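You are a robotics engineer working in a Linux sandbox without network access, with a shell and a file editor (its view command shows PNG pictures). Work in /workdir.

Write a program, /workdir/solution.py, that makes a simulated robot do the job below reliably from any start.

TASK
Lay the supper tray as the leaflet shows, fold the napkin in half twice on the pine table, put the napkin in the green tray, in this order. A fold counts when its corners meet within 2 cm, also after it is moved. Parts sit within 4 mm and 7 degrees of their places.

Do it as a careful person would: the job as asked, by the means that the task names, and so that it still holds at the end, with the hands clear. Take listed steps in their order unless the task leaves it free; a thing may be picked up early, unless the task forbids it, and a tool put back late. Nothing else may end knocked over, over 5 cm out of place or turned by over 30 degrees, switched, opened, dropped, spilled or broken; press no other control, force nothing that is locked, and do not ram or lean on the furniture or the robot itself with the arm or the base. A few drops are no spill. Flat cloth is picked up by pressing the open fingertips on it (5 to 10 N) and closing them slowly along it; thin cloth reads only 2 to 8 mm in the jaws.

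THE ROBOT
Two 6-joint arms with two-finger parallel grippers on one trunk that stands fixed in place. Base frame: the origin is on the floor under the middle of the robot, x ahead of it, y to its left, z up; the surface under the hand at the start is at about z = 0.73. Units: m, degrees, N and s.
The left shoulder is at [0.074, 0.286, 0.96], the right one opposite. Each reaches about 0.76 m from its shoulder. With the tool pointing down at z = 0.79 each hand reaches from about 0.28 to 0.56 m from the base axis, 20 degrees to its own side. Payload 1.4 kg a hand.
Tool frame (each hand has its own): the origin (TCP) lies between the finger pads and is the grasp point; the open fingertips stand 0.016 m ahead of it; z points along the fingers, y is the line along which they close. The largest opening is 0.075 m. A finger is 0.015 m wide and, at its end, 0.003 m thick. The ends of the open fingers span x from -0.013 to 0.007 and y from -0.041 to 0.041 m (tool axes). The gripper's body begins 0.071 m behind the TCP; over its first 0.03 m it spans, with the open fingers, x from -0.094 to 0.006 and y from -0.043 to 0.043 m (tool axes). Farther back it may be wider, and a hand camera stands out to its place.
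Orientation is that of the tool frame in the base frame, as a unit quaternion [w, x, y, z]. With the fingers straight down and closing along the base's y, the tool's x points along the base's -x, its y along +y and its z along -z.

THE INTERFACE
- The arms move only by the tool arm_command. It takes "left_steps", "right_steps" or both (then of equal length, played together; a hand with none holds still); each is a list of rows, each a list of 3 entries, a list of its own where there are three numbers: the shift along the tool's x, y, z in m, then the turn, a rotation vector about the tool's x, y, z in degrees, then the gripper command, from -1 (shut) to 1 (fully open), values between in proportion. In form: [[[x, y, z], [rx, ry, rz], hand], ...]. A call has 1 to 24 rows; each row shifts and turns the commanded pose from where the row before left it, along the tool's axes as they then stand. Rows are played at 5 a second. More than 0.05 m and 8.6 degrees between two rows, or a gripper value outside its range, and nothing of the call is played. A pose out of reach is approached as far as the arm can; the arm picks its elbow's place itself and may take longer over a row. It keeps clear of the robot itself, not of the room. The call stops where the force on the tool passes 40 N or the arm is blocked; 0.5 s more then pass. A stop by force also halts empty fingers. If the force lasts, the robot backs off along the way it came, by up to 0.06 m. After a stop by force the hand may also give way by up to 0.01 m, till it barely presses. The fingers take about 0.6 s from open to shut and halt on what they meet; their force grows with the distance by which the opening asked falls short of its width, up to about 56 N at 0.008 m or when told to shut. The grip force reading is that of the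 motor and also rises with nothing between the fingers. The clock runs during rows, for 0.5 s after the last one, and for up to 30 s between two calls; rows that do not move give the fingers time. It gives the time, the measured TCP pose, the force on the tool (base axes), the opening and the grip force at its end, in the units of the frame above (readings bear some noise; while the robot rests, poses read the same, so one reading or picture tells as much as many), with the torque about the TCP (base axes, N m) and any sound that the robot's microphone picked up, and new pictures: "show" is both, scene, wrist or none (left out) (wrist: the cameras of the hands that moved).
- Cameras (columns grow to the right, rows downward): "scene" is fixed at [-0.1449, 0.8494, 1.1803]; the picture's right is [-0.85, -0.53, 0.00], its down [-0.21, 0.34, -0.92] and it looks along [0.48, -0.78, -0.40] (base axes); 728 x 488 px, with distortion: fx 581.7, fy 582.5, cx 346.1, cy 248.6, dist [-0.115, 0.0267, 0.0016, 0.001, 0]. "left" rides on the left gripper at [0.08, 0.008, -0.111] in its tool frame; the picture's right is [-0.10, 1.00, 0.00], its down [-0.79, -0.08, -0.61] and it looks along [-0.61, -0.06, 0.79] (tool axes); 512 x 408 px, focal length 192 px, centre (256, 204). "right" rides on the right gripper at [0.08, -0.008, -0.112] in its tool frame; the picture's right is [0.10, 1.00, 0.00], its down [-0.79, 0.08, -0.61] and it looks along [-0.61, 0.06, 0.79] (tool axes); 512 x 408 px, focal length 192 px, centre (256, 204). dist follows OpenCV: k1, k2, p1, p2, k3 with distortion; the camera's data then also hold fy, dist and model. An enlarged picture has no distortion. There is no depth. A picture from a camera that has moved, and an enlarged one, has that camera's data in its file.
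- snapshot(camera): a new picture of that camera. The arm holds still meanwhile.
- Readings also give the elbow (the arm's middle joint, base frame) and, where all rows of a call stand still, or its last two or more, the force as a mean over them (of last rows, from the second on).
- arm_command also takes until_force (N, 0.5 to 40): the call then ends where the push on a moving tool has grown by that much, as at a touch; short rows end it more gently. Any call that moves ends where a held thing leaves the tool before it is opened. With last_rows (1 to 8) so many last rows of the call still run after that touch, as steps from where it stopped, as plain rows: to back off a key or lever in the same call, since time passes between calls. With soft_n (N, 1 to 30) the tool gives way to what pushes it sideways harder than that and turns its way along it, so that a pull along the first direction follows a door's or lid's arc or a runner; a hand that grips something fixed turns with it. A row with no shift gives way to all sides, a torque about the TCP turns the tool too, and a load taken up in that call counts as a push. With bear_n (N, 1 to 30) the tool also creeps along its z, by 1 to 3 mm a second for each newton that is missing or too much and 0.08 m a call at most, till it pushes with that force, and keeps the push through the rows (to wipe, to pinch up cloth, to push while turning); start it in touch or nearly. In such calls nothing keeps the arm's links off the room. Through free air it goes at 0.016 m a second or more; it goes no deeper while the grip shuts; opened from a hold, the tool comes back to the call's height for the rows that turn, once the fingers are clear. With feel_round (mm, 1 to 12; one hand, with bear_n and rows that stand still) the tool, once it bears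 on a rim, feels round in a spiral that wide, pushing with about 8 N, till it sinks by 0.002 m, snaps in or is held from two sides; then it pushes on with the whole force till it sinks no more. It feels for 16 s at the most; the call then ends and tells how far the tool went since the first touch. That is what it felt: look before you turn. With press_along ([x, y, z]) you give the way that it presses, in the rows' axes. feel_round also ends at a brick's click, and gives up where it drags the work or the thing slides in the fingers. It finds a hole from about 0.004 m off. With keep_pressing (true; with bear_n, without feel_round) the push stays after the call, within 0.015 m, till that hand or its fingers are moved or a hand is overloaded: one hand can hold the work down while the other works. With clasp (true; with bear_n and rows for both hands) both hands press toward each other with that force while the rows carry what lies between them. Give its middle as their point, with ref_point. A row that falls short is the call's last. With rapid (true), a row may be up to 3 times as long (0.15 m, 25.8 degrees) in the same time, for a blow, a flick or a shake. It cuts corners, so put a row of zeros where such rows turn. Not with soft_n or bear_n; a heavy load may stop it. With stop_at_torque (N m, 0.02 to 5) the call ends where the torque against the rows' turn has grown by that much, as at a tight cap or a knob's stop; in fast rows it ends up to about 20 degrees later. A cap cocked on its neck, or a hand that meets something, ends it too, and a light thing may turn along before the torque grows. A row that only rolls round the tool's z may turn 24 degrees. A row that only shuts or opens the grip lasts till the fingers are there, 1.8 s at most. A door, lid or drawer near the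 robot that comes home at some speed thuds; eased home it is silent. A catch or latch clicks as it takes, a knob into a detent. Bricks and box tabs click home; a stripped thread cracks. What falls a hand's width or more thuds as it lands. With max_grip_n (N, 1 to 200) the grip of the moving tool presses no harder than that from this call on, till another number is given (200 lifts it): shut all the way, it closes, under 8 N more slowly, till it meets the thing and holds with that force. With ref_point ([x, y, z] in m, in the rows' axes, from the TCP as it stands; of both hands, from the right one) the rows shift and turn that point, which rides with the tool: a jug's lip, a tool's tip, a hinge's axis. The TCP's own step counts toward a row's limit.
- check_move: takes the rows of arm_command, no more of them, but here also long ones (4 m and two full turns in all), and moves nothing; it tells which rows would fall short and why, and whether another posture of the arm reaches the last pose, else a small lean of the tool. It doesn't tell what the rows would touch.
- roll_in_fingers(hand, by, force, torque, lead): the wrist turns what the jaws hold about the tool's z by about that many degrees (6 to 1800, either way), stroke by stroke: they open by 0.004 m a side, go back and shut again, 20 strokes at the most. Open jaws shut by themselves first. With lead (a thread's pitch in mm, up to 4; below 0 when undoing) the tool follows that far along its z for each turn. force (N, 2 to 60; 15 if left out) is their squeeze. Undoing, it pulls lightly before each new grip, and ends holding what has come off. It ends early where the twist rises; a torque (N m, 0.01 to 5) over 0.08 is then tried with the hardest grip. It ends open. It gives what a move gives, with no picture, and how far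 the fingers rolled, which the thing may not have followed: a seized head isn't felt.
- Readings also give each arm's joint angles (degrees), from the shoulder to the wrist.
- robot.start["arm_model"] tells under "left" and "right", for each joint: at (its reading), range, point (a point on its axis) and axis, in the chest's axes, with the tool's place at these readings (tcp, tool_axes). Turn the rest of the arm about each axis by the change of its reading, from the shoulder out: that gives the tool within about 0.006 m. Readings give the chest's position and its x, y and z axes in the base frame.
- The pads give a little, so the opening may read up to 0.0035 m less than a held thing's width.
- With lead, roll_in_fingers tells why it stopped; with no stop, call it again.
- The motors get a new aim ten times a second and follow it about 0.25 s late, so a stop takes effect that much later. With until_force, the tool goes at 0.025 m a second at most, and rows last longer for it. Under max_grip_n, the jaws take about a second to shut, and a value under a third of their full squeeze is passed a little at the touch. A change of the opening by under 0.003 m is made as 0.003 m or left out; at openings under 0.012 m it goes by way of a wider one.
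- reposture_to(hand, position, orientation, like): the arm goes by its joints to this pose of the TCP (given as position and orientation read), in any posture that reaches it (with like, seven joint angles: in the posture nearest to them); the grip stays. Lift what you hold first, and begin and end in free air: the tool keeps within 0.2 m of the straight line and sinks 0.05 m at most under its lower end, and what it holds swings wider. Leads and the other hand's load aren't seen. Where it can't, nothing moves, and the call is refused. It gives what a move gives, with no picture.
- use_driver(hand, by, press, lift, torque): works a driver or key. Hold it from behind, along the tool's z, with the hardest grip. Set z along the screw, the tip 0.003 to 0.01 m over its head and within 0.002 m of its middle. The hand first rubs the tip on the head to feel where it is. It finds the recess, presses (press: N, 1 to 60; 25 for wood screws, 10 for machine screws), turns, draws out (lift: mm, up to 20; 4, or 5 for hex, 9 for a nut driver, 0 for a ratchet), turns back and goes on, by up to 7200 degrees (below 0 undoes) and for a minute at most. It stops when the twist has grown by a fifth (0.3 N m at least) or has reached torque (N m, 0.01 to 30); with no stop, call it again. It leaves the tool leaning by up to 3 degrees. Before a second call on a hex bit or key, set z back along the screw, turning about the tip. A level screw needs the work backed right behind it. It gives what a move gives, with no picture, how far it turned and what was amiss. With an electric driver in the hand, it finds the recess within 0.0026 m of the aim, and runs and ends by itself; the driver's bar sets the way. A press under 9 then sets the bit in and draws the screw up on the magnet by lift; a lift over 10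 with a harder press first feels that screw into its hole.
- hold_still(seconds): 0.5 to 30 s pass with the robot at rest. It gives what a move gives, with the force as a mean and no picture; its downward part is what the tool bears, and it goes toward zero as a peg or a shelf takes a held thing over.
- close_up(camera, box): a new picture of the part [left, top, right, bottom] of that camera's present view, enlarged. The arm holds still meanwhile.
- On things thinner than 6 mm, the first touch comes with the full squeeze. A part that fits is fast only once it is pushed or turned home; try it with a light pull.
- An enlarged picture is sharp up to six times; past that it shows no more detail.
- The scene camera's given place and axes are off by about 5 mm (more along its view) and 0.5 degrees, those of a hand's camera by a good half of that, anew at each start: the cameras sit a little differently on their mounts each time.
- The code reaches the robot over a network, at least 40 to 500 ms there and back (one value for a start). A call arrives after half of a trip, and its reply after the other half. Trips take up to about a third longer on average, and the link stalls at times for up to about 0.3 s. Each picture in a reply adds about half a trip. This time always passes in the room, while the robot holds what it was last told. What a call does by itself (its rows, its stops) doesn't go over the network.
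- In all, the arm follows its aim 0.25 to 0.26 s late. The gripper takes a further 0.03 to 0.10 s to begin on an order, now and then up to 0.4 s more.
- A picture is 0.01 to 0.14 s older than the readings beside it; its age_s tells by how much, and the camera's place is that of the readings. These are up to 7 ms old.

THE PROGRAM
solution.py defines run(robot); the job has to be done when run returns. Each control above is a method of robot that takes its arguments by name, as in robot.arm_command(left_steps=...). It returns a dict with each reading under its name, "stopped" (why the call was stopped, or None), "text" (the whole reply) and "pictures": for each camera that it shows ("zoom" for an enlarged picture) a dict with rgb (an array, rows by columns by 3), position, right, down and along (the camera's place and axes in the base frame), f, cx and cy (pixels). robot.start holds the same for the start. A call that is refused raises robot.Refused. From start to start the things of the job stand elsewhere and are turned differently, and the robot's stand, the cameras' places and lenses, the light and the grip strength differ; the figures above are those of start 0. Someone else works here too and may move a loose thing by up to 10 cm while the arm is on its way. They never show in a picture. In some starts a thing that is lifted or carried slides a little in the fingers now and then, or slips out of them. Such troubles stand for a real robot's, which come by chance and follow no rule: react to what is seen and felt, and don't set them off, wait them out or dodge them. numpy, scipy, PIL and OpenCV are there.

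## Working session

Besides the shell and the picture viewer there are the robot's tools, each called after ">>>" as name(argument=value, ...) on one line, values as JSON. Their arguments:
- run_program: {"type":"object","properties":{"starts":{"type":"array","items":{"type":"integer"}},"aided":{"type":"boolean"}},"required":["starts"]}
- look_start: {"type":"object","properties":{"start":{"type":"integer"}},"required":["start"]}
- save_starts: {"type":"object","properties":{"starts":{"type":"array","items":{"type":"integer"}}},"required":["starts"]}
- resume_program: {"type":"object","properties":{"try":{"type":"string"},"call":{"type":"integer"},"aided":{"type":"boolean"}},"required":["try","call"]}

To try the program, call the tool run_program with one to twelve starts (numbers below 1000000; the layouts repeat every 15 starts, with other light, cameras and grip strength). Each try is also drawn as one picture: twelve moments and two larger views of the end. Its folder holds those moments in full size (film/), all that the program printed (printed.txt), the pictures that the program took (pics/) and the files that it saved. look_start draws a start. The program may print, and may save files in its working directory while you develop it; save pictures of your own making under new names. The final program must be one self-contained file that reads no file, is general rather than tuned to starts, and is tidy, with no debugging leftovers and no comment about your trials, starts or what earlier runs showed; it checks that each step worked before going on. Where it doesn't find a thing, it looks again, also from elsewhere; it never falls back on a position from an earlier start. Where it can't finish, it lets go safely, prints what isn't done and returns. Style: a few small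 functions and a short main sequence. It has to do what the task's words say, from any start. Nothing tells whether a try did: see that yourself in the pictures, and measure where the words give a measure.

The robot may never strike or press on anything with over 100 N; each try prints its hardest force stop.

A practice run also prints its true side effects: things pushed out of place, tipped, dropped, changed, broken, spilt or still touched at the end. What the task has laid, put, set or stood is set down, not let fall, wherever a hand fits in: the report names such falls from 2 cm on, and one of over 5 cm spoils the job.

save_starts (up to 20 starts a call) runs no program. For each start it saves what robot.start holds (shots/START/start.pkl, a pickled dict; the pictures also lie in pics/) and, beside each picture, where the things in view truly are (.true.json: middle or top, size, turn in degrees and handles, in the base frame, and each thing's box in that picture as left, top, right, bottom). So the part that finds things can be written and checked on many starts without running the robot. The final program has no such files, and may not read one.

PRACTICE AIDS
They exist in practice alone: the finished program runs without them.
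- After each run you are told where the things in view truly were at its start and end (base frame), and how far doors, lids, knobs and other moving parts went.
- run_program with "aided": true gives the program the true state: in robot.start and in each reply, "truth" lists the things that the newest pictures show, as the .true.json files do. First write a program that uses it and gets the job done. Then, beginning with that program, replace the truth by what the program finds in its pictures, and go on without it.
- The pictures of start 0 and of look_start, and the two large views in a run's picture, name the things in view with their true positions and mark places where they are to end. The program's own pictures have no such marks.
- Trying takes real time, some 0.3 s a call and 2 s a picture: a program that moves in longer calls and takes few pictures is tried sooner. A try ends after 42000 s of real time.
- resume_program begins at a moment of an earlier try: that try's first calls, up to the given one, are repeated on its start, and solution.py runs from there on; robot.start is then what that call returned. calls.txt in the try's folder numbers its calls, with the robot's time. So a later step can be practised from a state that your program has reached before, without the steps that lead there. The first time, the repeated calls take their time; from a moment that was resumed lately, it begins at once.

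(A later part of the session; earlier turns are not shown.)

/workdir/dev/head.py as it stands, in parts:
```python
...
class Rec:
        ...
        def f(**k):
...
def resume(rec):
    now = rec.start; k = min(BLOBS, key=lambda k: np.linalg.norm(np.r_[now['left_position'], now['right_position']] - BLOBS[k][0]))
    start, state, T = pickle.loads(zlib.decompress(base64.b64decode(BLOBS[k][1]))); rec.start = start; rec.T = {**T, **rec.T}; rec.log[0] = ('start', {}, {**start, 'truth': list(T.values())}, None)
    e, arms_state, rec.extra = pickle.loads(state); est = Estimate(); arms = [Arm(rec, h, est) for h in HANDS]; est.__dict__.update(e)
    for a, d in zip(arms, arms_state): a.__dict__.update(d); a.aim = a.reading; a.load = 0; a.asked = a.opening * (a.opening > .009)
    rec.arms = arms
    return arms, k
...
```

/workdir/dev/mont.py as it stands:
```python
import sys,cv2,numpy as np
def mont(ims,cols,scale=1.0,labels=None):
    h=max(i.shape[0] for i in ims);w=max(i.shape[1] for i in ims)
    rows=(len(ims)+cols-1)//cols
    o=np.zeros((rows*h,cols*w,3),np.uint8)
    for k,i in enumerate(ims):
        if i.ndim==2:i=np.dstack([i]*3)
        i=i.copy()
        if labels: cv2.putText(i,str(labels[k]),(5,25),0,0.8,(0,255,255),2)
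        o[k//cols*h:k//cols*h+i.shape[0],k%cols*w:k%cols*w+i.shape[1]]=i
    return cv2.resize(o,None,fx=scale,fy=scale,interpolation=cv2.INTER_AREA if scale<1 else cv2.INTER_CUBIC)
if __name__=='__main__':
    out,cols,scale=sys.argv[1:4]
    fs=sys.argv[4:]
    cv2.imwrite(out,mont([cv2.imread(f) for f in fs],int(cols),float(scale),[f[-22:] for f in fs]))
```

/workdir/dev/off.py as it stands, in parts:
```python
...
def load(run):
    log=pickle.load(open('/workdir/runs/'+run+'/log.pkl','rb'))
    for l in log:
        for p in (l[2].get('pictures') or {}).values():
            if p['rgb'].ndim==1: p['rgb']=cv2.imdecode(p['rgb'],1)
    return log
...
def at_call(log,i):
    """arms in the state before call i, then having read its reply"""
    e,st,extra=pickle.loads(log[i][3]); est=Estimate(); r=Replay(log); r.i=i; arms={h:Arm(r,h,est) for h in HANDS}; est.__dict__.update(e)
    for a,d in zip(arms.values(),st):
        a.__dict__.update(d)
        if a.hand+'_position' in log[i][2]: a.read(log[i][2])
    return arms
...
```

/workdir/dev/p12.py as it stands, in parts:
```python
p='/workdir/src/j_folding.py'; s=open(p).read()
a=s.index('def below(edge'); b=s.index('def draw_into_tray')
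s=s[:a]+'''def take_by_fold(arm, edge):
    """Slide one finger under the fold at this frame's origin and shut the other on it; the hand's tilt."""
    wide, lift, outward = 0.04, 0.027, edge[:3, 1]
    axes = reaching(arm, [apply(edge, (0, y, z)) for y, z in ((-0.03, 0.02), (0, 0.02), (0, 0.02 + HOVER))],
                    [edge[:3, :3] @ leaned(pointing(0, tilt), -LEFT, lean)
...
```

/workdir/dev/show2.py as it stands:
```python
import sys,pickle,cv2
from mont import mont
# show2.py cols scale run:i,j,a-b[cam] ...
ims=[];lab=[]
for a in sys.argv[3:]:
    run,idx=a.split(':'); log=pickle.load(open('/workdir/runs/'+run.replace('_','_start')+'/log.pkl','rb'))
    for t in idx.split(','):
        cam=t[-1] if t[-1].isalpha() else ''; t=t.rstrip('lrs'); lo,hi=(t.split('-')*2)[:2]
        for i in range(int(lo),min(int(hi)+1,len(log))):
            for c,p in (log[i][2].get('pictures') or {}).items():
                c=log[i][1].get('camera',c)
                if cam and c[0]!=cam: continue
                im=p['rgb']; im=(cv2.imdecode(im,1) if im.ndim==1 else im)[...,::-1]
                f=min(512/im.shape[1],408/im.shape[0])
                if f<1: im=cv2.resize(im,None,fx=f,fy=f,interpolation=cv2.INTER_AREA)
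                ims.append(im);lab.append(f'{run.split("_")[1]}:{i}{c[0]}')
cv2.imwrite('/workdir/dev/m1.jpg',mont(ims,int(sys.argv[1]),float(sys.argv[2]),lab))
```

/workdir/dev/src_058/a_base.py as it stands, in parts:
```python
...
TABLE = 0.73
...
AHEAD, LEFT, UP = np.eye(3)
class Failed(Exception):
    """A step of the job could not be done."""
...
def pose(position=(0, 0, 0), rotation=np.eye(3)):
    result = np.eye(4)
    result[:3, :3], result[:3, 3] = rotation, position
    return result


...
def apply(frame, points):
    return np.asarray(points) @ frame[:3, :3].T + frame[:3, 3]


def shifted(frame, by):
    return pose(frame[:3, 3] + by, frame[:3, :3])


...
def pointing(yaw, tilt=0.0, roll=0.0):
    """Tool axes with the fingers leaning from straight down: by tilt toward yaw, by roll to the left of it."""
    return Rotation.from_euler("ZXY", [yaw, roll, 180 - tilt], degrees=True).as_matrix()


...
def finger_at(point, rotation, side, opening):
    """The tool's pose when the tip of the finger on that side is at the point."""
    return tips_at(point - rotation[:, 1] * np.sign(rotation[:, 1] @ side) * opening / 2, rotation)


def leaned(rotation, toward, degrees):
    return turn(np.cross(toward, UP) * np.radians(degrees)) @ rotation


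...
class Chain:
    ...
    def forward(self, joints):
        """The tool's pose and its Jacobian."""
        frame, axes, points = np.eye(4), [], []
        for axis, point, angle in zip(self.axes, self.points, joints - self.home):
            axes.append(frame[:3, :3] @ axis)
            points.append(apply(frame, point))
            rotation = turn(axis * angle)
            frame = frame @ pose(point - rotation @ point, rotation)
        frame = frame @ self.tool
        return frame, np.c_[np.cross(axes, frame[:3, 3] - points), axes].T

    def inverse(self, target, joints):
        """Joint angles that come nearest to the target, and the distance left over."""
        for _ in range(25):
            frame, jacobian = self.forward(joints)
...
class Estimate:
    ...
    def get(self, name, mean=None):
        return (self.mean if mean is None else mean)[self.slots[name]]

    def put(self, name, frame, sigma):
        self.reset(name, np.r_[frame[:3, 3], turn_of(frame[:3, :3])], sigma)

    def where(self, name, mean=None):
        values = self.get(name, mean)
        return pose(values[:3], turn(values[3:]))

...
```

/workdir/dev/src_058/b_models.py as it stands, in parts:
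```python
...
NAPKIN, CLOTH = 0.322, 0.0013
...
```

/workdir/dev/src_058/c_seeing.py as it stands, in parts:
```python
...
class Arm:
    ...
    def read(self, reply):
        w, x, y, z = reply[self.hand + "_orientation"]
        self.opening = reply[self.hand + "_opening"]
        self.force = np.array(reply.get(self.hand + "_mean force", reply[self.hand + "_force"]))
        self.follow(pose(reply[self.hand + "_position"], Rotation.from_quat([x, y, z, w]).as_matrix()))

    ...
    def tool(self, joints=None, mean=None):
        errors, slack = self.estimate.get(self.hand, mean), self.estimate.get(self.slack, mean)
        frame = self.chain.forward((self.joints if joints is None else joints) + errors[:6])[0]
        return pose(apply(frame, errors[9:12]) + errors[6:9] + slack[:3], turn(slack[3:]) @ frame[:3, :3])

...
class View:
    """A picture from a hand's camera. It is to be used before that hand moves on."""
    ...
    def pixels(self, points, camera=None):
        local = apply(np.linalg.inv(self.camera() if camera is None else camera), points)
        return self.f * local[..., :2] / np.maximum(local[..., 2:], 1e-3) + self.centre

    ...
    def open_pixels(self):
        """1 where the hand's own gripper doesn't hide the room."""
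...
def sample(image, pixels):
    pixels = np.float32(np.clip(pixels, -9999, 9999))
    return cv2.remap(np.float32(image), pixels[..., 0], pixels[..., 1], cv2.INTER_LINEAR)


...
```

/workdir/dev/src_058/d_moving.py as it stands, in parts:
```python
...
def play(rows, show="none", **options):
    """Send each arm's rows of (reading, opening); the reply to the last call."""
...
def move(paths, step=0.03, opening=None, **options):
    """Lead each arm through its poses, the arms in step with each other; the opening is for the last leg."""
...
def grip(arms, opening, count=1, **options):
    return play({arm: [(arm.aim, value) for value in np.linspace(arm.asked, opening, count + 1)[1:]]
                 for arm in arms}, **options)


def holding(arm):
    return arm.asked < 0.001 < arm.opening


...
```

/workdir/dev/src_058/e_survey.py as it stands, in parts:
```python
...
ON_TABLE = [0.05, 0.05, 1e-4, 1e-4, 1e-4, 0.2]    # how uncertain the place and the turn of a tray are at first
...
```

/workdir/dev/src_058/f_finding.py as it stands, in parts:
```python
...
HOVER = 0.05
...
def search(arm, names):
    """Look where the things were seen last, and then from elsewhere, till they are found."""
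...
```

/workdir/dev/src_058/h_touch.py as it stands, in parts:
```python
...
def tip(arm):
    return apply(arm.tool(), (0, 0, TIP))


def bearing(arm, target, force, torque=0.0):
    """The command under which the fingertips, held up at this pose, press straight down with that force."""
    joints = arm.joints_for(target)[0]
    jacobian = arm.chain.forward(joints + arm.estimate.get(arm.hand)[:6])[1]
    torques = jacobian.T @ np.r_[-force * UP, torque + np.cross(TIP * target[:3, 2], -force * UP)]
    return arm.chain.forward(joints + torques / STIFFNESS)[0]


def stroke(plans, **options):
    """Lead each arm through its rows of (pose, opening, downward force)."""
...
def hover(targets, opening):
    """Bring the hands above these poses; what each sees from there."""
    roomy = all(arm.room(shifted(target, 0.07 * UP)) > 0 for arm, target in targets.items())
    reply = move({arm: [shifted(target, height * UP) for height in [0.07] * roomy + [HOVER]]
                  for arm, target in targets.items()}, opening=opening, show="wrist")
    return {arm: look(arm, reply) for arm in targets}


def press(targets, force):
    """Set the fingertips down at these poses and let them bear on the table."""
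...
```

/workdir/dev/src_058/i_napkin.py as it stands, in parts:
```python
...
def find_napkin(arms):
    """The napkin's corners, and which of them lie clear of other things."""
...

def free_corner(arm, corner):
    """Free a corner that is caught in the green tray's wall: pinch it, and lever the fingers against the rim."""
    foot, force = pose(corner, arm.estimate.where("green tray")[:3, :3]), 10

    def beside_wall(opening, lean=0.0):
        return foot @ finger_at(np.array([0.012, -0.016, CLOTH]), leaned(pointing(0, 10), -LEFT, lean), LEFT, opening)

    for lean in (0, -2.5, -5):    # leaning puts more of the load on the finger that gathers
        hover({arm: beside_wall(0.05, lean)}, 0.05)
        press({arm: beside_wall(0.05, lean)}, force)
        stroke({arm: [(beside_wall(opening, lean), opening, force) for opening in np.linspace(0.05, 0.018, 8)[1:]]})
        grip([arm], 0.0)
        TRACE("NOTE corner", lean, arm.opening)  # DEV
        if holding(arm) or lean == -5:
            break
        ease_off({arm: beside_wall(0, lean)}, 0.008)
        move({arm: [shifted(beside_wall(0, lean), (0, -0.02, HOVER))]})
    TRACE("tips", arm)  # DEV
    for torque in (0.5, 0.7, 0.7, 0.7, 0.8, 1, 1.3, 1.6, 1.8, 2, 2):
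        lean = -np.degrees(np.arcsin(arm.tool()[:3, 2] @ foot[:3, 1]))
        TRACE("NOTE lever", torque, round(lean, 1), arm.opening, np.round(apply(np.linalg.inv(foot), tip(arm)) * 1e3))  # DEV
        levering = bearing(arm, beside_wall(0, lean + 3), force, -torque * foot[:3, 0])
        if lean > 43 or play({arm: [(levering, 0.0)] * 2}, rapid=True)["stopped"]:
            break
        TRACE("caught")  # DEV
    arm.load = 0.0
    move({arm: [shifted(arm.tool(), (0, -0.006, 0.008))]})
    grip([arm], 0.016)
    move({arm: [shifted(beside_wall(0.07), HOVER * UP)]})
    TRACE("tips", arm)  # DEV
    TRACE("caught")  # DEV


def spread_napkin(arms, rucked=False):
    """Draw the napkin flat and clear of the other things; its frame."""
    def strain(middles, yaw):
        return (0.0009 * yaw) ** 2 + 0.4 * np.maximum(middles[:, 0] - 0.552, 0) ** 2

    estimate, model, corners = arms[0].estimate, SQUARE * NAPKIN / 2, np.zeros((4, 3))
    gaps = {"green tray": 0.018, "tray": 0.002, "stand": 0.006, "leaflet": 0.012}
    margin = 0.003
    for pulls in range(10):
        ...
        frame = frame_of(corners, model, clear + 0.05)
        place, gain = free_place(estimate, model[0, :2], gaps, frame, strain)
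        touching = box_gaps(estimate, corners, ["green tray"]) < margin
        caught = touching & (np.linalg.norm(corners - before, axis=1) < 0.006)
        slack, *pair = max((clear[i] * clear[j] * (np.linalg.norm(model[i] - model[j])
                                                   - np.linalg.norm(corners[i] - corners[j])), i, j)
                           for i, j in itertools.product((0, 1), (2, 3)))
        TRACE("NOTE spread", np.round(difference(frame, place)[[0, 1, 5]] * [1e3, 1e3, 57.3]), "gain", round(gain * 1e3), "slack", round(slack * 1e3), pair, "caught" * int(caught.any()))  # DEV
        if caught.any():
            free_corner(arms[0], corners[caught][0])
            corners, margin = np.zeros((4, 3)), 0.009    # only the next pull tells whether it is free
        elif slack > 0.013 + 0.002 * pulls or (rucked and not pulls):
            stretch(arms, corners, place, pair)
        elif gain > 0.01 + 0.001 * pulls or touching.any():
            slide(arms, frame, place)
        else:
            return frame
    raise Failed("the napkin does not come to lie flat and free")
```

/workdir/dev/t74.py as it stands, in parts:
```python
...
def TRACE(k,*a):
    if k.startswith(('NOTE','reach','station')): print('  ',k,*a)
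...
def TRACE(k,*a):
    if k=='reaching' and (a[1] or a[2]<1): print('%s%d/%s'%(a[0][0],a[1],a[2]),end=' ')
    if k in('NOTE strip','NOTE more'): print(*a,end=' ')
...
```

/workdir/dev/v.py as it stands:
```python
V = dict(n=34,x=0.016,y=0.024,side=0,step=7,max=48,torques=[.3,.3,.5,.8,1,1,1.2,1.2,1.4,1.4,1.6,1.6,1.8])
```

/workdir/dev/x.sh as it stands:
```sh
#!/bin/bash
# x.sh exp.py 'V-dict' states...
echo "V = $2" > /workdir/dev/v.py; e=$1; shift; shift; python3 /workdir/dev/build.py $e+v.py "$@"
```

```bash
cd /workdir; grep 'RESULT\|caught\|Error\|Failed\|HELD\|line\|Refused' runs/066*/out.txt | cut -c1-140
```

```text
RESULT 0.3 -0.7 [ 11. -20.  -5.] [ 0.2 -1.  29.4]   NOTE caught [ -16. -103.    5.] [0.424, 0.273, 0.745] -80.0 0
RESULT 0.3 5.1 [  9. -20.  -6.] [ 0.9 -0.2 30.3]   NOTE caught [ -16. -103.    5.] [0.424, 0.273, 0.745] -80.0 0
RESULT 0.5 10.2 [  9. -18.  -6.] [ 1.3 -0.6 30.8]   NOTE caught [ -16. -103.    5.] [0.424, 0.273, 0.745] -80.0 0
RESULT 0.8 15.4 [  8. -18.  -7.] [ 1.9  0.2 28.9]   NOTE caught [ -16. -103.    5.] [0.424, 0.273, 0.745] -80.0 0
RESULT 1 20.5 [  8. -18.  -7.] [ 1.1 -0.1 28.6]   NOTE caught [ -16. -103.    5.] [0.424, 0.273, 0.745] -80.0 0
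RESULT 1 25.8 [  8. -21.  -8.] [ 2.7 -1.3 28.5]   NOTE caught [ -17. -103.    5.] [0.425, 0.273, 0.745] -80.0 0
RESULT 1.2 30.5 [  8. -24.  -7.] [ 2.9 -3.1 28.4]   NOTE caught [ -17. -103.    5.] [0.425, 0.273, 0.745] -80.0 0
RESULT 1.2 36.4 [  8. -26.  -5.] [ 2.8 -4.2 28.7]   NOTE caught [ -17. -103.    5.] [0.425, 0.273, 0.745] -80.0 0
RESULT 1.4 41.9 [  8. -28.  -3.] [ 2.9 -3.7 30. ]   NOTE caught [ -17. -103.    5.] [0.425, 0.273, 0.745] -80.0 0
RESULT 1.4 48.0 [  9. -29.  -0.] [ 2.8 -4.8 30.3]   NOTE caught [ -17. -103.    5.] [0.425, 0.273, 0.745] -80.0 0
   NOTE caught [ -16. -103.    5.] [0.424, 0.273, 0.745] -80.0 0
```

```bash
cd /workdir/dev; cat > t103.py <<'EOF'
import glob,re,ast,numpy as np,sys,pickle
from scipy.spatial.transform import Rotation as Ro
def cp(r,h):
    w,x,y,z=r[h+'_orientation']; R=Ro.from_quat([x,y,z,w]).as_matrix(); F=np.array(r[h+'_force']); T=np.array(r[h+'_wrist_torque'])
    T=T-np.cross(.016*R[:,2],F); u=R[:,1]*np.sign(R[0,1]); 
    return round(float(T@np.cross(u,[0,0,1])/9*1e3))
for g in sys.argv[1:]:
  for d in sorted(glob.glob('/workdir/runs/%s_start*'%g)):
    t=open(d+'/out.txt').read(); s=int(d.split('start')[-1]); log=None
    for m in re.finditer(r'napkin gathered (\[\[.*\]\])',t):
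        log=log or pickle.load(open(d+'/log.pkl','rb'))
        i=int(re.findall(r'^#(\d+)',t[:m.start()],re.M)[-1])
        rest=t[m.end():]; p=re.search(r'napkin pinched (\[\[.*\]\])',rest); after=re.findall(r'side (?:left|right) (\S+) (\S+)',rest[p.end():])[:2]
        nxt=re.search(r'napkin (gathered|FOLD1|smoothed) (\[\[.*\]\])',rest); nxt=nxt or (0,"smoothed",p[1]); f=np.array(ast.literal_eval(nxt[2]))*1e3
        u=(f[1]-f[0])/np.linalg.norm(f[1]-f[0]); R=np.array([[u[1],-u[0]],[u[0],u[1]]])
        res='c2 %s c3 %s'%((R@(f[2]-f[1])[:2]).round().astype(int),(R@(f[3]-f[0])[:2]).round().astype(int)) if nxt[1]=='FOLD1' else 'REJECT'
        print(s,'L%d'%(s%15),i,'cp',*['%s:%d,%d,%d'%(h[0],cp(log[i-2][2],h),cp(log[i-1][2],h),cp(log[i][2],h)) for h in('left','right')],'seen',*[a[1] for a in after],res)
EOF
python3 t103.py 038 042 058
```

```text
196 L1 215 cp l:5,38,-6 r:-2,-27,3 seen 146 140 REJECT
196 L1 243 cp l:-7,18,-4 r:8,-16,-5 seen 144 140 c2 [-3  4] c3 [-4  7]
197 L2 217 cp l:3,-37,-1 r:-5,-32,-6 seen 140 140 c2 [0 1] c3 [-39   7]
198 L3 252 cp l:-3,-35,-2 r:1,-29,0 seen 143 141 REJECT
198 L3 279 cp l:-7,-9,-9 r:1,-41,-1 seen 142 140 c2 [-3  5] c3 [-18  29]
199 L4 265 cp l:-8,-25,-14 r:-3,-41,1 seen 141 139 c2 [-17  32] c3 [ 0 41]
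200 L5 207 cp l:-6,-31,0 r:-1,-21,-8 seen 137 137 REJECT
200 L5 235 cp l:15,-26,-11 r:3,-40,1 seen 139 138 c2 [-7  7] c3 [-6  9]
201 L6 362 cp l:7,26,-6 r:-15,-36,-18 seen 137 138 c2 [2 1] c3 [-15   1]
203 L8 212 cp l:-1,-32,-4 r:2,-24,5 seen 141 138 c2 [-4  6] c3 [-6  9]
205 L10 300 cp l:-5,-10,3 r:-7,-39,1 seen 132 132 REJECT
205 L10 348 cp l:-11,-23,-5 r:-1,-34,6 seen 133 132 c2 [-3  6] c3 [-9  7]
207 L12 248 cp l:11,-8,-4 r:0,-34,-5 seen 145 141 c2 [-2  6] c3 [-5  7]
208 L13 269 cp l:-1,-33,-8 r:3,3,-3 seen 143 141 REJECT
208 L13 297 cp l:7,-24,-11 r:-1,-27,-4 seen 144 139 c2 [-4  5] c3 [-4 10]
209 L14 213 cp l:-13,-24,0 r:0,-41,-3 seen 146 138 c2 [-5  6] c3 [-2  8]
210 L0 211 cp l:-4,-20,-6 r:12,-12,0 seen 145 142 c2 [-7  8] c3 [-2 11]
211 L1 326 cp l:-3,-28,10 r:4,-2,-6 seen 143 140 c2 [-3  7] c3 [-2  7]
212 L2 317 cp l:0,-21,-8 r:-2,-34,-4 seen 141 142 c2 [-6  1] c3 [-1 13]
213 L3 227 cp l:0,-21,-3 r:5,-36,-3 seen 141 139 c2 [-7  7] c3 [-5  8]
214 L4 241 cp l:6,-47,0 r:8,-40,-6 seen 139 136 c2 [-13  20] c3 [ 0 25]
216 L6 217 cp l:-13,-1,7 r:-2,0,-5 seen 135 123 REJECT
216 L6 237 cp l:-6,36,0 r:-10,-22,-21 seen 139 132 REJECT
216 L6 271 cp l:-4,21,-9 r:-3,-39,-5 seen 138 138 c2 [-4  9] c3 [-7 12]
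218 L8 212 cp l:1,-33,-9 r:1,-16,-1 seen 142 139 c2 [-3  6] c3 [-1  7]
219 L9 221 cp l:-2,-5,3 r:8,-8,11 seen 142 139 c2 [-2  6] c3 [-1  7]
220 L10 227 cp l:-2,-20,9 r:2,-20,-3 seen 148 130 REJECT
220 L10 253 cp l:-4,-27,6 r:-7,-23,3 seen 135 132 REJECT
220 L10 273 cp l:-3,-4,-3 r:-6,11,2 seen 135 137 c2 [-7 14] c3 [-8 30]
223 L13 269 cp l:-6,-39,-5 r:-1,-18,-3 seen 142 139 c2 [-4  6] c3 [-4  6]
227 L2 244 cp l:7,-26,-4 r:6,-18,-9 seen 140 141 c2 [-5  7] c3 [-6 10]
229 L4 315 cp l:-2,-34,-9 r:-13,-49,0 seen 142 139 REJECT
229 L4 330 cp l:-4,-45,5 r:1,-33,-16 seen 143 141 c2 [-2  4] c3 [-4  8]
230 L5 302 cp l:-1,-32,-6 r:7,-36,-2 seen 135 133 c2 [-2  7] c3 [-3  9]
231 L6 219 cp l:2,8,2 r:2,-34,-1 seen 143 140 c2 [-16  19] c3 [-7 20]
234 L9 245 cp l:-11,-35,1 r:-13,-42,-5 seen 142 140 c2 [-11   8] c3 [ 0 14]
235 L10 236 cp l:1,-18,11 r:-5,1,1 seen 138 138 c2 [-3  8] c3 [-1  7]
237 L12 230 cp l:8,-17,-12 r:-1,-15,-2 seen 143 139 c2 [-4  7] c3 [-3  7]
242 L2 311 cp l:-3,-28,3 r:-5,-26,-8 seen 141 141 c2 [-4  6] c3 [-5 10]
244 L4 356 cp l:-14,-44,-2 r:-10,-47,-5 seen 153 137 REJECT
244 L4 378 cp l:-2,-29,-17 r:0,-42,-10 seen 142 138 c2 [-10   1] c3 [-4  9]
245 L5 317 cp l:8,-49,-2 r:-3,-30,-2 seen 136 137 c2 [-1  7] c3 [-2  7]
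246 L6 213 cp l:-7,-30,0 r:-5,-4,-7 seen 124 139 REJECT
246 L6 262 cp l:-9,-32,7 r:-1,-40,-2 seen 126 138 REJECT
246 L6 283 cp l:-9,23,0 r:-6,-28,-9 seen 127 139 REJECT
246 L6 303 cp l:-10,20,5 r:-3,-42,-13 seen 126 139 REJECT
250 L10 228 cp l:3,27,2 r:-12,-28,2 seen 146 134 c2 [-39  22] c3 [-4 25]
257 L2 217 cp l:5,-46,3 r:-4,-41,-4 seen 138 138 c2 [-4  2] c3 [-5  4]
```

```bash
cd /workdir/dev; cat > e33.py <<'EOF'

def main(r):
    arms, k = resume(r); arm, right = arms
    estimate = arm.estimate
    corners, clear = find_napkin(arms)
    foot, force = pose(corners[1], estimate.where("green tray")[:3, :3]), V['n']
    def rel(): return np.round(apply(np.linalg.inv(foot), tip(arm)) * 1e3)
    def beside_wall(opening, lean, gap):
        return foot @ finger_at(np.array([V['x'], -gap, CLOTH]), leaned(pointing(0, 10), -LEFT, lean), LEFT, opening)
    lean, wide = V['lean'], V['wide']
    hover({arm: beside_wall(wide, lean, V['gap'])}, wide)
    press({arm: beside_wall(wide, lean, V['gap'])}, force)
    print('RESULT press', rel(), r.last['left_wrist_torque'])
    TRACE('tips', arm)
    stroke({arm: [(beside_wall(opening, lean, V['gap'] - V['feed']), opening, force) for opening in np.linspace(wide, 0.016, 8)[1:]]})
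    print('RESULT gathered', rel(), r.last['left_wrist_torque'], arm.opening)
    TRACE('tips', arm)
    stroke({arm: [(beside_wall(opening, lean, V['gap'] - V['feed']), opening, V['n2']) for opening in (0.008, 0, 0)]})
    print('RESULT shut', rel(), arm.opening)
    TRACE('tips', arm)
    for torque in (0.5, 0.7, 0.7, 0.7, 0.8, 1, 1.3, 1.6, 1.8, 2, 2):
        lean = -np.degrees(np.arcsin(arm.tool()[:3, 2] @ foot[:3, 1]))
        print("RESULT", torque, round(lean, 1), rel(), arm.opening, end='')
        TRACE('caught')
        levering = bearing(arm, beside_wall(0, lean + 3, -rel()[1] / 1e3), V['n3'], -torque * foot[:3, 0])
        if lean > 40 or play({arm: [(levering, 0.0)] * 2}, rapid=True)["stopped"]:
            break
    TRACE('tips', arm)
    arm.load = 0.0
    move({arm: [shifted(arm.tool(), (0, -0.006, 0.008))]})
    grip([arm], 0.016)
    move({arm: [shifted(beside_wall(0.07, 0, 0.016), HOVER * UP)]})
    TRACE("tips", arm)
    TRACE('caught')
EOF
./x.sh e33.py "dict(n=7,n2=2,n3=10,x=0.014,gap=0.015,feed=0.004,lean=-3,wide=0.052)" 058_259:114
```

```text
1939 lines
```

>>> resume_program(try="058_start259", call=114, aided=true)

```text
start 259: the program ran to its end; ended at 162 s after 24 calls; force stops 0; side effects: none; picture: runs/067_start259/film.png
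truly, at the start (base frame, m): rice bowl middle [0.593, -0.245, 0.757], turned -170.0 degrees; relish dish middle [0.555, -0.375, 0.743], turned 107.0 degrees; tea cup middle [0.656, -0.368, 0.759], turned 129.0 degrees; long chopstick middle [0.318, -0.061, 0.747], turned 112.0 degrees; long chopstick middle [0.354, -0.047, 0.747], turned 112.0 degrees; napkin middle [0.572, -0.002, 0.731], its own corners [[0.726, -0.18, 0.731], [0.748, 0.142, 0.731], [0.426, 0.169, 0.735], [0.405, -0.153, 0.731]], 100% lying open; pine table top [0.648, -0.06, 0.73], turned 90.0 degrees; basket top [0.424, 0.273, 0.735], turned -80.0 degrees; chopstick stand middle [0.336, -0.054, 0.736], turned -68.0 degrees; supper tray middle [0.383, -0.335, 0.742], turned -90.0 degrees; green tray middle [0.424, 0.273, 0.745], turned -80.0 degrees
truly, at the end (base frame, m): rice bowl middle [0.406, -0.257, 0.762], turned -168.0 degrees; relish dish middle [0.414, -0.353, 0.748], turned 107.0 degrees; tea cup middle [0.413, -0.43, 0.764], turned 115.0 degrees; long chopstick middle [0.318, -0.061, 0.747], turned 112.0 degrees; long chopstick middle [0.354, -0.047, 0.747], turned 112.0 degrees; napkin middle [0.551, 0.016, 0.731], its own corners [[0.709, -0.157, 0.731], [0.716, 0.166, 0.731], [0.411, 0.155, 0.739], [0.394, -0.125, 0.731]], 97% lying open; pine table top [0.648, -0.06, 0.73], turned 90.0 degrees; basket top [0.425, 0.266, 0.735], turned -79.0 degrees; green tray middle [0.425, 0.266, 0.745], turned -79.0 degrees; chopstick stand middle [0.336, -0.054, 0.736], turned -68.0 degrees; supper tray middle [0.383, -0.335, 0.742], turned -90.0 degrees
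```

```bash
cd /workdir; grep 'RESULT\|caught\|Error\|Failed\|HELD\|line\|Refused' runs/067*/out.txt | cut -c1-140; cd dev; python3 show2.py 5 0.75 067_259:4-40l
```

```text
RESULT press [ 14. -40.   5.] [-0.15, -0.01, -0.03]
RESULT gathered [ 15. -32.   5.] [0.02, 0.05, 0.02] 0.0172
RESULT shut [ 18. -23.   5.] 0.0016
RESULT 0.5 -0.9 [ 18. -23.   5.] 0.0016   NOTE caught [ -16. -103.    5.] [0.425, 0.266, 0.745] -79.0 0
RESULT 0.7 3.2 [ 16. -26.   4.] 0.0016   NOTE caught [ -16. -103.    5.] [0.425, 0.266, 0.745] -79.0 0
RESULT 0.7 6.9 [ 16. -26.   4.] 0.0016   NOTE caught [ -16. -103.    5.] [0.425, 0.266, 0.745] -79.0 0
RESULT 0.7 10.8 [ 16. -27.   4.] 0.0016   NOTE caught [ -16. -103.    5.] [0.425, 0.266, 0.745] -79.0 0
RESULT 0.8 14.2 [ 16. -28.   5.] 0.0016   NOTE caught [ -16. -103.    5.] [0.425, 0.266, 0.745] -79.0 0
RESULT 1 17.5 [ 16. -29.   6.] 0.0018   NOTE caught [ -16. -103.    5.] [0.425, 0.266, 0.745] -79.0 0
RESULT 1.3 21.2 [ 16. -31.   7.] 0.0018   NOTE caught [ -16. -103.    5.] [0.425, 0.266, 0.745] -79.0 0
RESULT 1.6 25.4 [ 16. -32.   8.] 0.002   NOTE caught [ -16. -104.    5.] [0.425, 0.266, 0.745] -79.0 0
RESULT 1.8 30.4 [ 16. -34.  10.] 0.002   NOTE caught [ -16. -104.    5.] [0.425, 0.266, 0.745] -79.0 0
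RESULT 2 35.6 [ 15. -35.  11.] 0.0026   NOTE caught [ -15. -105.    5.] [0.425, 0.266, 0.745] -79.0 0
RESULT 2 43.4 [ 12. -44.  11.] 0.0016   NOTE caught [ -31. -130.    6.] [0.425, 0.266, 0.745] -79.0 0
   NOTE caught [ -35. -106.    9.] [0.425, 0.266, 0.745] -79.0 0
```

View /workdir/dev/m1.jpg

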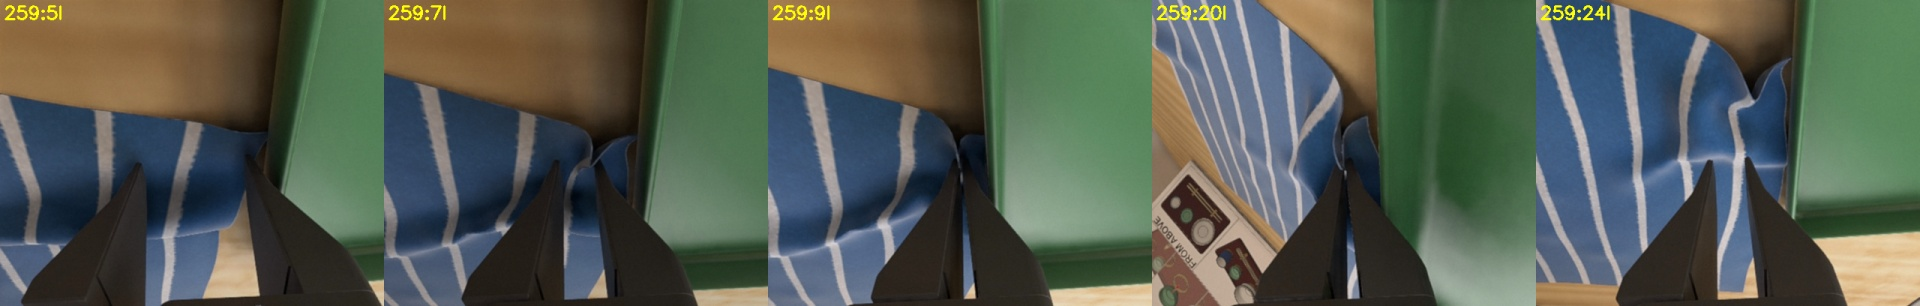

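```bash
cd /workdir/dev; cat > t104.py <<'EOF'
import pickle,sys
for a in sys.argv[1:]:
    run,lo,hi=a.split(':'); log=pickle.load(open('/workdir/runs/%s/log.pkl'%run.replace('_','_start'),'rb'))
    print(run,[(e[2]['left_wrist_torque'][0],round(e[2]['left_force'][1]),round(e[2]['left_force'][2])) for e in log[int(lo):int(hi)] if e[1].get('rapid')])
EOF
python3 t104.py 067_259:0:40 066_259:0:40 063_259:0:40 058_259:150:170 058_244:0:400 036_184:0:200
```

```text
067_259 [(0.09, 1, 12), (0.15, 1, 12), (0.3, 1, 11), (0.4, 0, 11), (0.46, 0, 10), (0.53, 1, 12), (0.67, 1, 11), (0.74, 3, 11), (0.9, 4, 12), (0.18, -1, 5)]
066_259 [(0.07, 0, 30), (0.05, -1, 31), (0.0, 0, 29), (0.3, 0, 29), (0.52, -1, 28), (0.69, -3, 28), (0.7, -4, 29), (0.74, -4, 30), (0.78, -5, 30), (0.08, -1, 4)]
063_259 [(0.02, -5, 26), (0.02, -4, 27), (-0.02, -3, 29), (0.24, -4, 28), (0.23, -3, 25), (0.31, -3, 28), (0.39, -3, 27), (0.37, -3, 26), (0.49, -6, 23), (0.5, -4, 25), (0.02, -1, 3)]
058_259 [(-0.04, -1, 8), (0.01, 0, 9), (-0.05, -1, 8), (-0.05, -2, 6), (0.24, -4, 7), (0.22, -3, 6), (0.23, -4, 6)]
058_244 [(0.03, -1, 11), (0.03, -1, 8), (0.02, 0, 7), (0.04, -1, 6), (0.2, -3, 6), (0.27, -3, 6), (0.31, -5, 6), (0.15, -1, 12), (0.06, 0, 10), (0.05, 0, 9), (0.01, 0, 8), (0.21, -1, 7), (0.26, -3, 7), (0.21, -2, 7), (0.25, -2, 7), (0.02, -1, 9), (0.06, 1, 11), (0.19, -1, 10), (0.25, -2, 8), (0.25, -2, 8), (0.21, -2, 8), (0.24, -4, 8), (0.14, 0, 12), (0.22, 0, 11), (0.65, -1, 11), (0.74, -2, 11), (0.18, -2, 7), (0.2, -3, 7), (0.2, -4, 6), (0.2, -4, 6)]
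036_184 [(0.04, 0, 10), (0.2, 0, 10), (0.31, -2, 10), (0.51, 0, 11), (0.64, -2, 9), (0.79, -2, 11), (0.88, -2, 11), (0.1, -1, 9), (0.09, 1, 10), (0.04, -1, 9), (0.09, 0, 10), (0.03, 0, 8), (0.17, -2, 6)]
```

```bash
cd /workdir; cat > dev/p20.py <<'EOF'
import re
s=open('/workdir/src/i_napkin.py').read()
a=s.index('def free_corner'); b=s.index('def spread_napkin')
s=s[:a]+'''def free_corner(arm, corner):
    """Free a corner that is caught in the green tray's wall: pinch it short, and lever the fingers against the rim."""
    foot, wide, hardest = pose(corner, arm.estimate.where("green tray")[:3, :3]), 0.052, 0.0

    def beside_wall(gap, opening, lean=-3):    # this lean puts the load on the finger that gathers
        return foot @ finger_at(np.array([0.014, -gap, CLOTH]), leaned(pointing(0, 10), -LEFT, lean), LEFT, opening)

    hover({arm: beside_wall(0.015, wide)}, wide)
    press({arm: beside_wall(0.015, wide)}, 7)
    stroke({arm: [(beside_wall(0.011, width), width, 7 if width > 0.01 else 2)
                  for width in [*np.linspace(wide, 0.016, 8)[1:], 0.008, 0, 0]]})
    TRACE("NOTE corner", arm.opening)  # DEV
    TRACE("tips", arm)  # DEV
    for torque in (0.5, 0.7, 0.7, 0.7, 0.8, 1, 1.3, 1.6, 1.8, 2, 2, 2):
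        lean, gap = -np.degrees(np.arcsin(arm.tool()[:3, 2] @ foot[:3, 1])), (corner - tip(arm)) @ foot[:3, 1]
        if lean > 42 or not holding(arm):
            break
        levering = bearing(arm, beside_wall(gap, 0, lean + 3), 10, -torque * foot[:3, 0])
        reply = play({arm: [(levering, 0.0)] * 2}, rapid=True)
        felt = reply[arm.hand + "_wrist_torque"] @ foot[:3, 0]
        hardest = max(hardest, felt)
        TRACE("NOTE lever", torque, round(lean, 1), arm.opening, round(gap * 1e3), round(felt, 2))  # DEV
        if reply["stopped"] or felt < hardest - 0.35:
            break
    arm.load = 0.0
    move({arm: [shifted(arm.tool(), (0, -0.006, 0.008))]})
    grip([arm], 0.016)
    move({arm: [shifted(beside_wall(0.05, 0), HOVER * UP)]})
    TRACE("tips", arm)  # DEV
    TRACE("caught")  # DEV


'''+s[b:]
s=s.replace('''        if caught.any():
            free_corner(arms[0], corners[caught][0])
''','''        if caught.any():
            free_corner(arms[0], corners[caught][0])
''').replace('''        else:
            return frame
    raise Failed("the napkin does not come''','''        else:
            return frame
        if margin > 0.003:    # a caught corner drags the tray along
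            estimate.put("green tray", estimate.where("green tray"), ON_TABLE)
    raise Failed("the napkin does not come''')
open('/workdir/src/i_napkin.py','w').write(s)
EOF
python3 dev/p20.py; grep -n 'def put' -A12 src/a_base.py; for s in 246 231; do echo == $s; grep '^#.*close_up\|NOTE spread\|Trying\|Not done\|napkin seen\|   side' runs/058_start$s/out.txt | grep -v 'close_up' | cut -c1-150 | head -34; done; grep -n "'show': 'wrist'" runs/058_start246/out.txt | grep '1\.0[0-9]*\]' | cut -d' ' -f1 | cut -d'#' -f2 | tr '\n' ' '
```

```text
165:    def put(self, name, frame, sigma):
166-        self.reset(name, np.r_[frame[:3, 3], turn_of(frame[:3, :3])], sigma)
167-
168-    def where(self, name, mean=None):
169-        values = self.get(name, mean)
170-        return pose(values[:3], turn(values[3:]))
171-
172-    def solve(self, residuals, names, mean, outlier):
173-        """A robust Gauss-Newton step from mean; the result is not yet taken over."""
174-        errors = residuals(mean)
175-        jacobian = np.zeros((len(errors), len(mean)))
176-        for i in np.concatenate([self.slots[name] for name in names]):
177-            nudged = mean.copy()
== 246
  napkin seen [[0.608, -0.142, 0.731], [0.602, 0.091, 0.731], [0.378, 0.108, 0.731], [0.386, -0.133, 0.731]] 0.766 0.55
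   NOTE spread [ 35. -30.  -6.] gain 66 slack 137 [0, 2] 
  napkin seen [[0.665, -0.225, 0.731], [0.713, 0.075, 0.731], [0.404, 0.133, 0.731], [0.351, -0.183, 0.731]] 0.745 0.99
   NOTE spread [-3. -2.  2.] gain 3 slack 10 [0, 3] 
  napkin seen [[0.665, -0.225, 0.731], [0.713, 0.075, 0.731], [0.404, 0.133, 0.731], [0.351, -0.183, 0.731]] 0.745 0.99
   NOTE spread [-4.  0.  3.] gain 4 slack 12 [0, 3] 
   side left -159 160
   side right -160 157
   side left -54 124
   side right -142 139
Trying again: the fingers do not hold the napkin's middle line
  napkin seen [[0.65, -0.228, 0.731], [0.685, 0.087, 0.731], [0.432, 0.137, 0.731], [0.365, -0.175, 0.731]] 0.756 0.89
   NOTE spread [ 1. -6.  3.] gain 7 slack 30 [0, 2] 
  napkin seen [[0.653, -0.237, 0.731], [0.713, 0.077, 0.731], [0.407, 0.131, 0.731], [0.36, -0.187, 0.731]] 0.746 0.98
   NOTE spread [0. 2. 3.] gain 2 slack 7 [1, 3] 
   side left -154 156
   side right -151 150
  napkin seen [[0.65, -0.241, 0.731], [0.712, 0.074, 0.731], [0.407, 0.133, 0.731], [0.356, -0.181, 0.731]] 0.745 0.99
   NOTE spread [-1.  2.  4.] gain 3 slack 8 [0, 2] 
  napkin seen [[0.666, -0.229, 0.731], [0.704, 0.09, 0.731], [0.399, 0.13, 0.731], [0.354, -0.187, 0.731]] 0.74 1.0
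   NOTE spread [ 1. -2.  0.] gain 2 slack 4 [1, 3] 
Trying again: the napkin does not lie flat under the hands
  napkin seen [[0.666, -0.229, 0.731], [0.704, 0.09, 0.731], [0.399, 0.13, 0.731], [0.354, -0.187, 0.731]] 0.74 1.0
   NOTE spread [ 0. -2.  1.] gain 2 slack 5 [1, 3] 
   side left -156 153
   side right -159 157
  napkin seen [[0.665, -0.229, 0.731], [0.706, 0.089, 0.731], [0.41, 0.136, 0.731], [0.356, -0.179, 0.731]] 0.745 1.0
   NOTE spread [-1. -5.  2.] gain 5 slack 7 [0, 2] 
  napkin seen [[0.667, -0.231, 0.731], [0.713, 0.081, 0.731], [0.401, 0.129, 0.731], [0.356, -0.189, 0.731]] 0.736 1.0
   NOTE spread [-3.  1.  1.] gain 0 slack 5 [1, 3] 
Trying again: the napkin does not lie flat under the hands
  napkin seen [[0.667, -0.231, 0.731], [0.713, 0.081, 0.731], [0.401, 0.129, 0.731], [0.356, -0.189, 0.731]] 0.736 1.0
   NOTE spread [-3.  1.  1.] gain 0 slack 5 [1, 3] 
   side left -156 161
== 231
  napkin seen [[0.608, -0.142, 0.731], [0.602, 0.091, 0.731], [0.378, 0.108, 0.731], [0.386, -0.133, 0.731]] 0.766 0.55
   NOTE spread [ 35. -32.  -5.] gain 72 slack 137 [0, 2] 
  napkin seen [[0.665, -0.217, 0.731], [0.714, 0.07, 0.731], [0.4, 0.134, 0.731], [0.351, -0.184, 0.731]] 0.747 0.98
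   NOTE spread [ 2. -3.  2.] gain 4 slack 21 [0, 3] 
  napkin seen [[0.68, -0.23, 0.731], [0.716, 0.088, 0.731], [0.401, 0.13, 0.731], [0.366, -0.187, 0.731]] 0.734 1.0
   NOTE spread [ 8. -5. -0.] gain 2 slack 2 [0, 2] 
  napkin seen [[0.68, -0.23, 0.731], [0.716, 0.088, 0.731], [0.401, 0.13, 0.731], [0.366, -0.187, 0.731]] 0.734 1.0
   NOTE spread [ 6. -3.  1.] gain 3 slack 1 [0, 2] 
   side left -160 157
   side right -157 159
   side left -62 143
   side right -140 140
  napkin seen [[0.608, -0.311, 0.731], [0.586, 0.01, 0.731], [0.569, 0.028, 0.731], [0.6, -0.292, 0.731]] 0.753 0.54
  napkin seen [[0.608, -0.3, 0.731], [0.602, -0.289, 0.733], [0.582, -0.297, 0.739], [0.6, -0.28, 0.731]] 0.76 0.26
5 110 116 209 210 223 229 236 242 243 250 256 257 272 279 293 299 306 
```

```bash
cd /workdir/dev; cat > top.py <<'EOF'
"""top.py cols scale run:i,j,.. -> rectified overview pictures (x up, y left)"""
from off import *
VERB[0]=False
ims=[];lab=[]
for a in sys.argv[3:]:
    run,idx=a.split(':'); log=load(run.replace('_','_start'))
    for i in map(int,idx.split(',')):
        arms=at_call(log,min(i+1,len(log)-1)); P=log[i][2]['pictures']; e=arms['left'].estimate
        x0=e.get('tray')[0]-.1; y0=(e.get('tray')[1]+e.get('green tray')[1])/2
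        G=np.stack(np.meshgrid(np.arange(x0+.56,x0,-.001),np.arange(y0+.31,y0-.37,-.001),indexing='ij'),-1); G=np.dstack([G,np.full(G.shape[:2],TABLE)])
        out=np.zeros(G.shape,np.float32); have=np.zeros(G.shape[:2],bool)
        for h in ('right','left'):
            if h not in P: continue
            v=View(arms[h],P[h]); px=v.pixels(G); ok=sample(v.open_pixels(),px)>.99
            use=ok&(~have|(G[...,1]>y0)); out[use]=sample(P[h]['rgb']*arms[h].gains,px)[use]; have|=ok
        ims.append(np.uint8(np.clip(out[...,::-1],0,255))); lab.append('%s:%d'%(run.split('_')[1],i))
cv2.imwrite('/workdir/dev/m1.jpg',mont(ims,int(sys.argv[1]),float(sys.argv[2]),lab))
EOF
python3 top.py 4 0.7 058_246:110,116,223,229,256,272 058_231:210,227; grep -n "'show': 'wrist'" ../runs/058_start231/out.txt | grep '1\.0[0-9]*\]' | cut -d' ' -f1 | cut -d'#' -f2 | tr '\n' ' '
```

```text
5 110 116 122 215 227 262 302 
```

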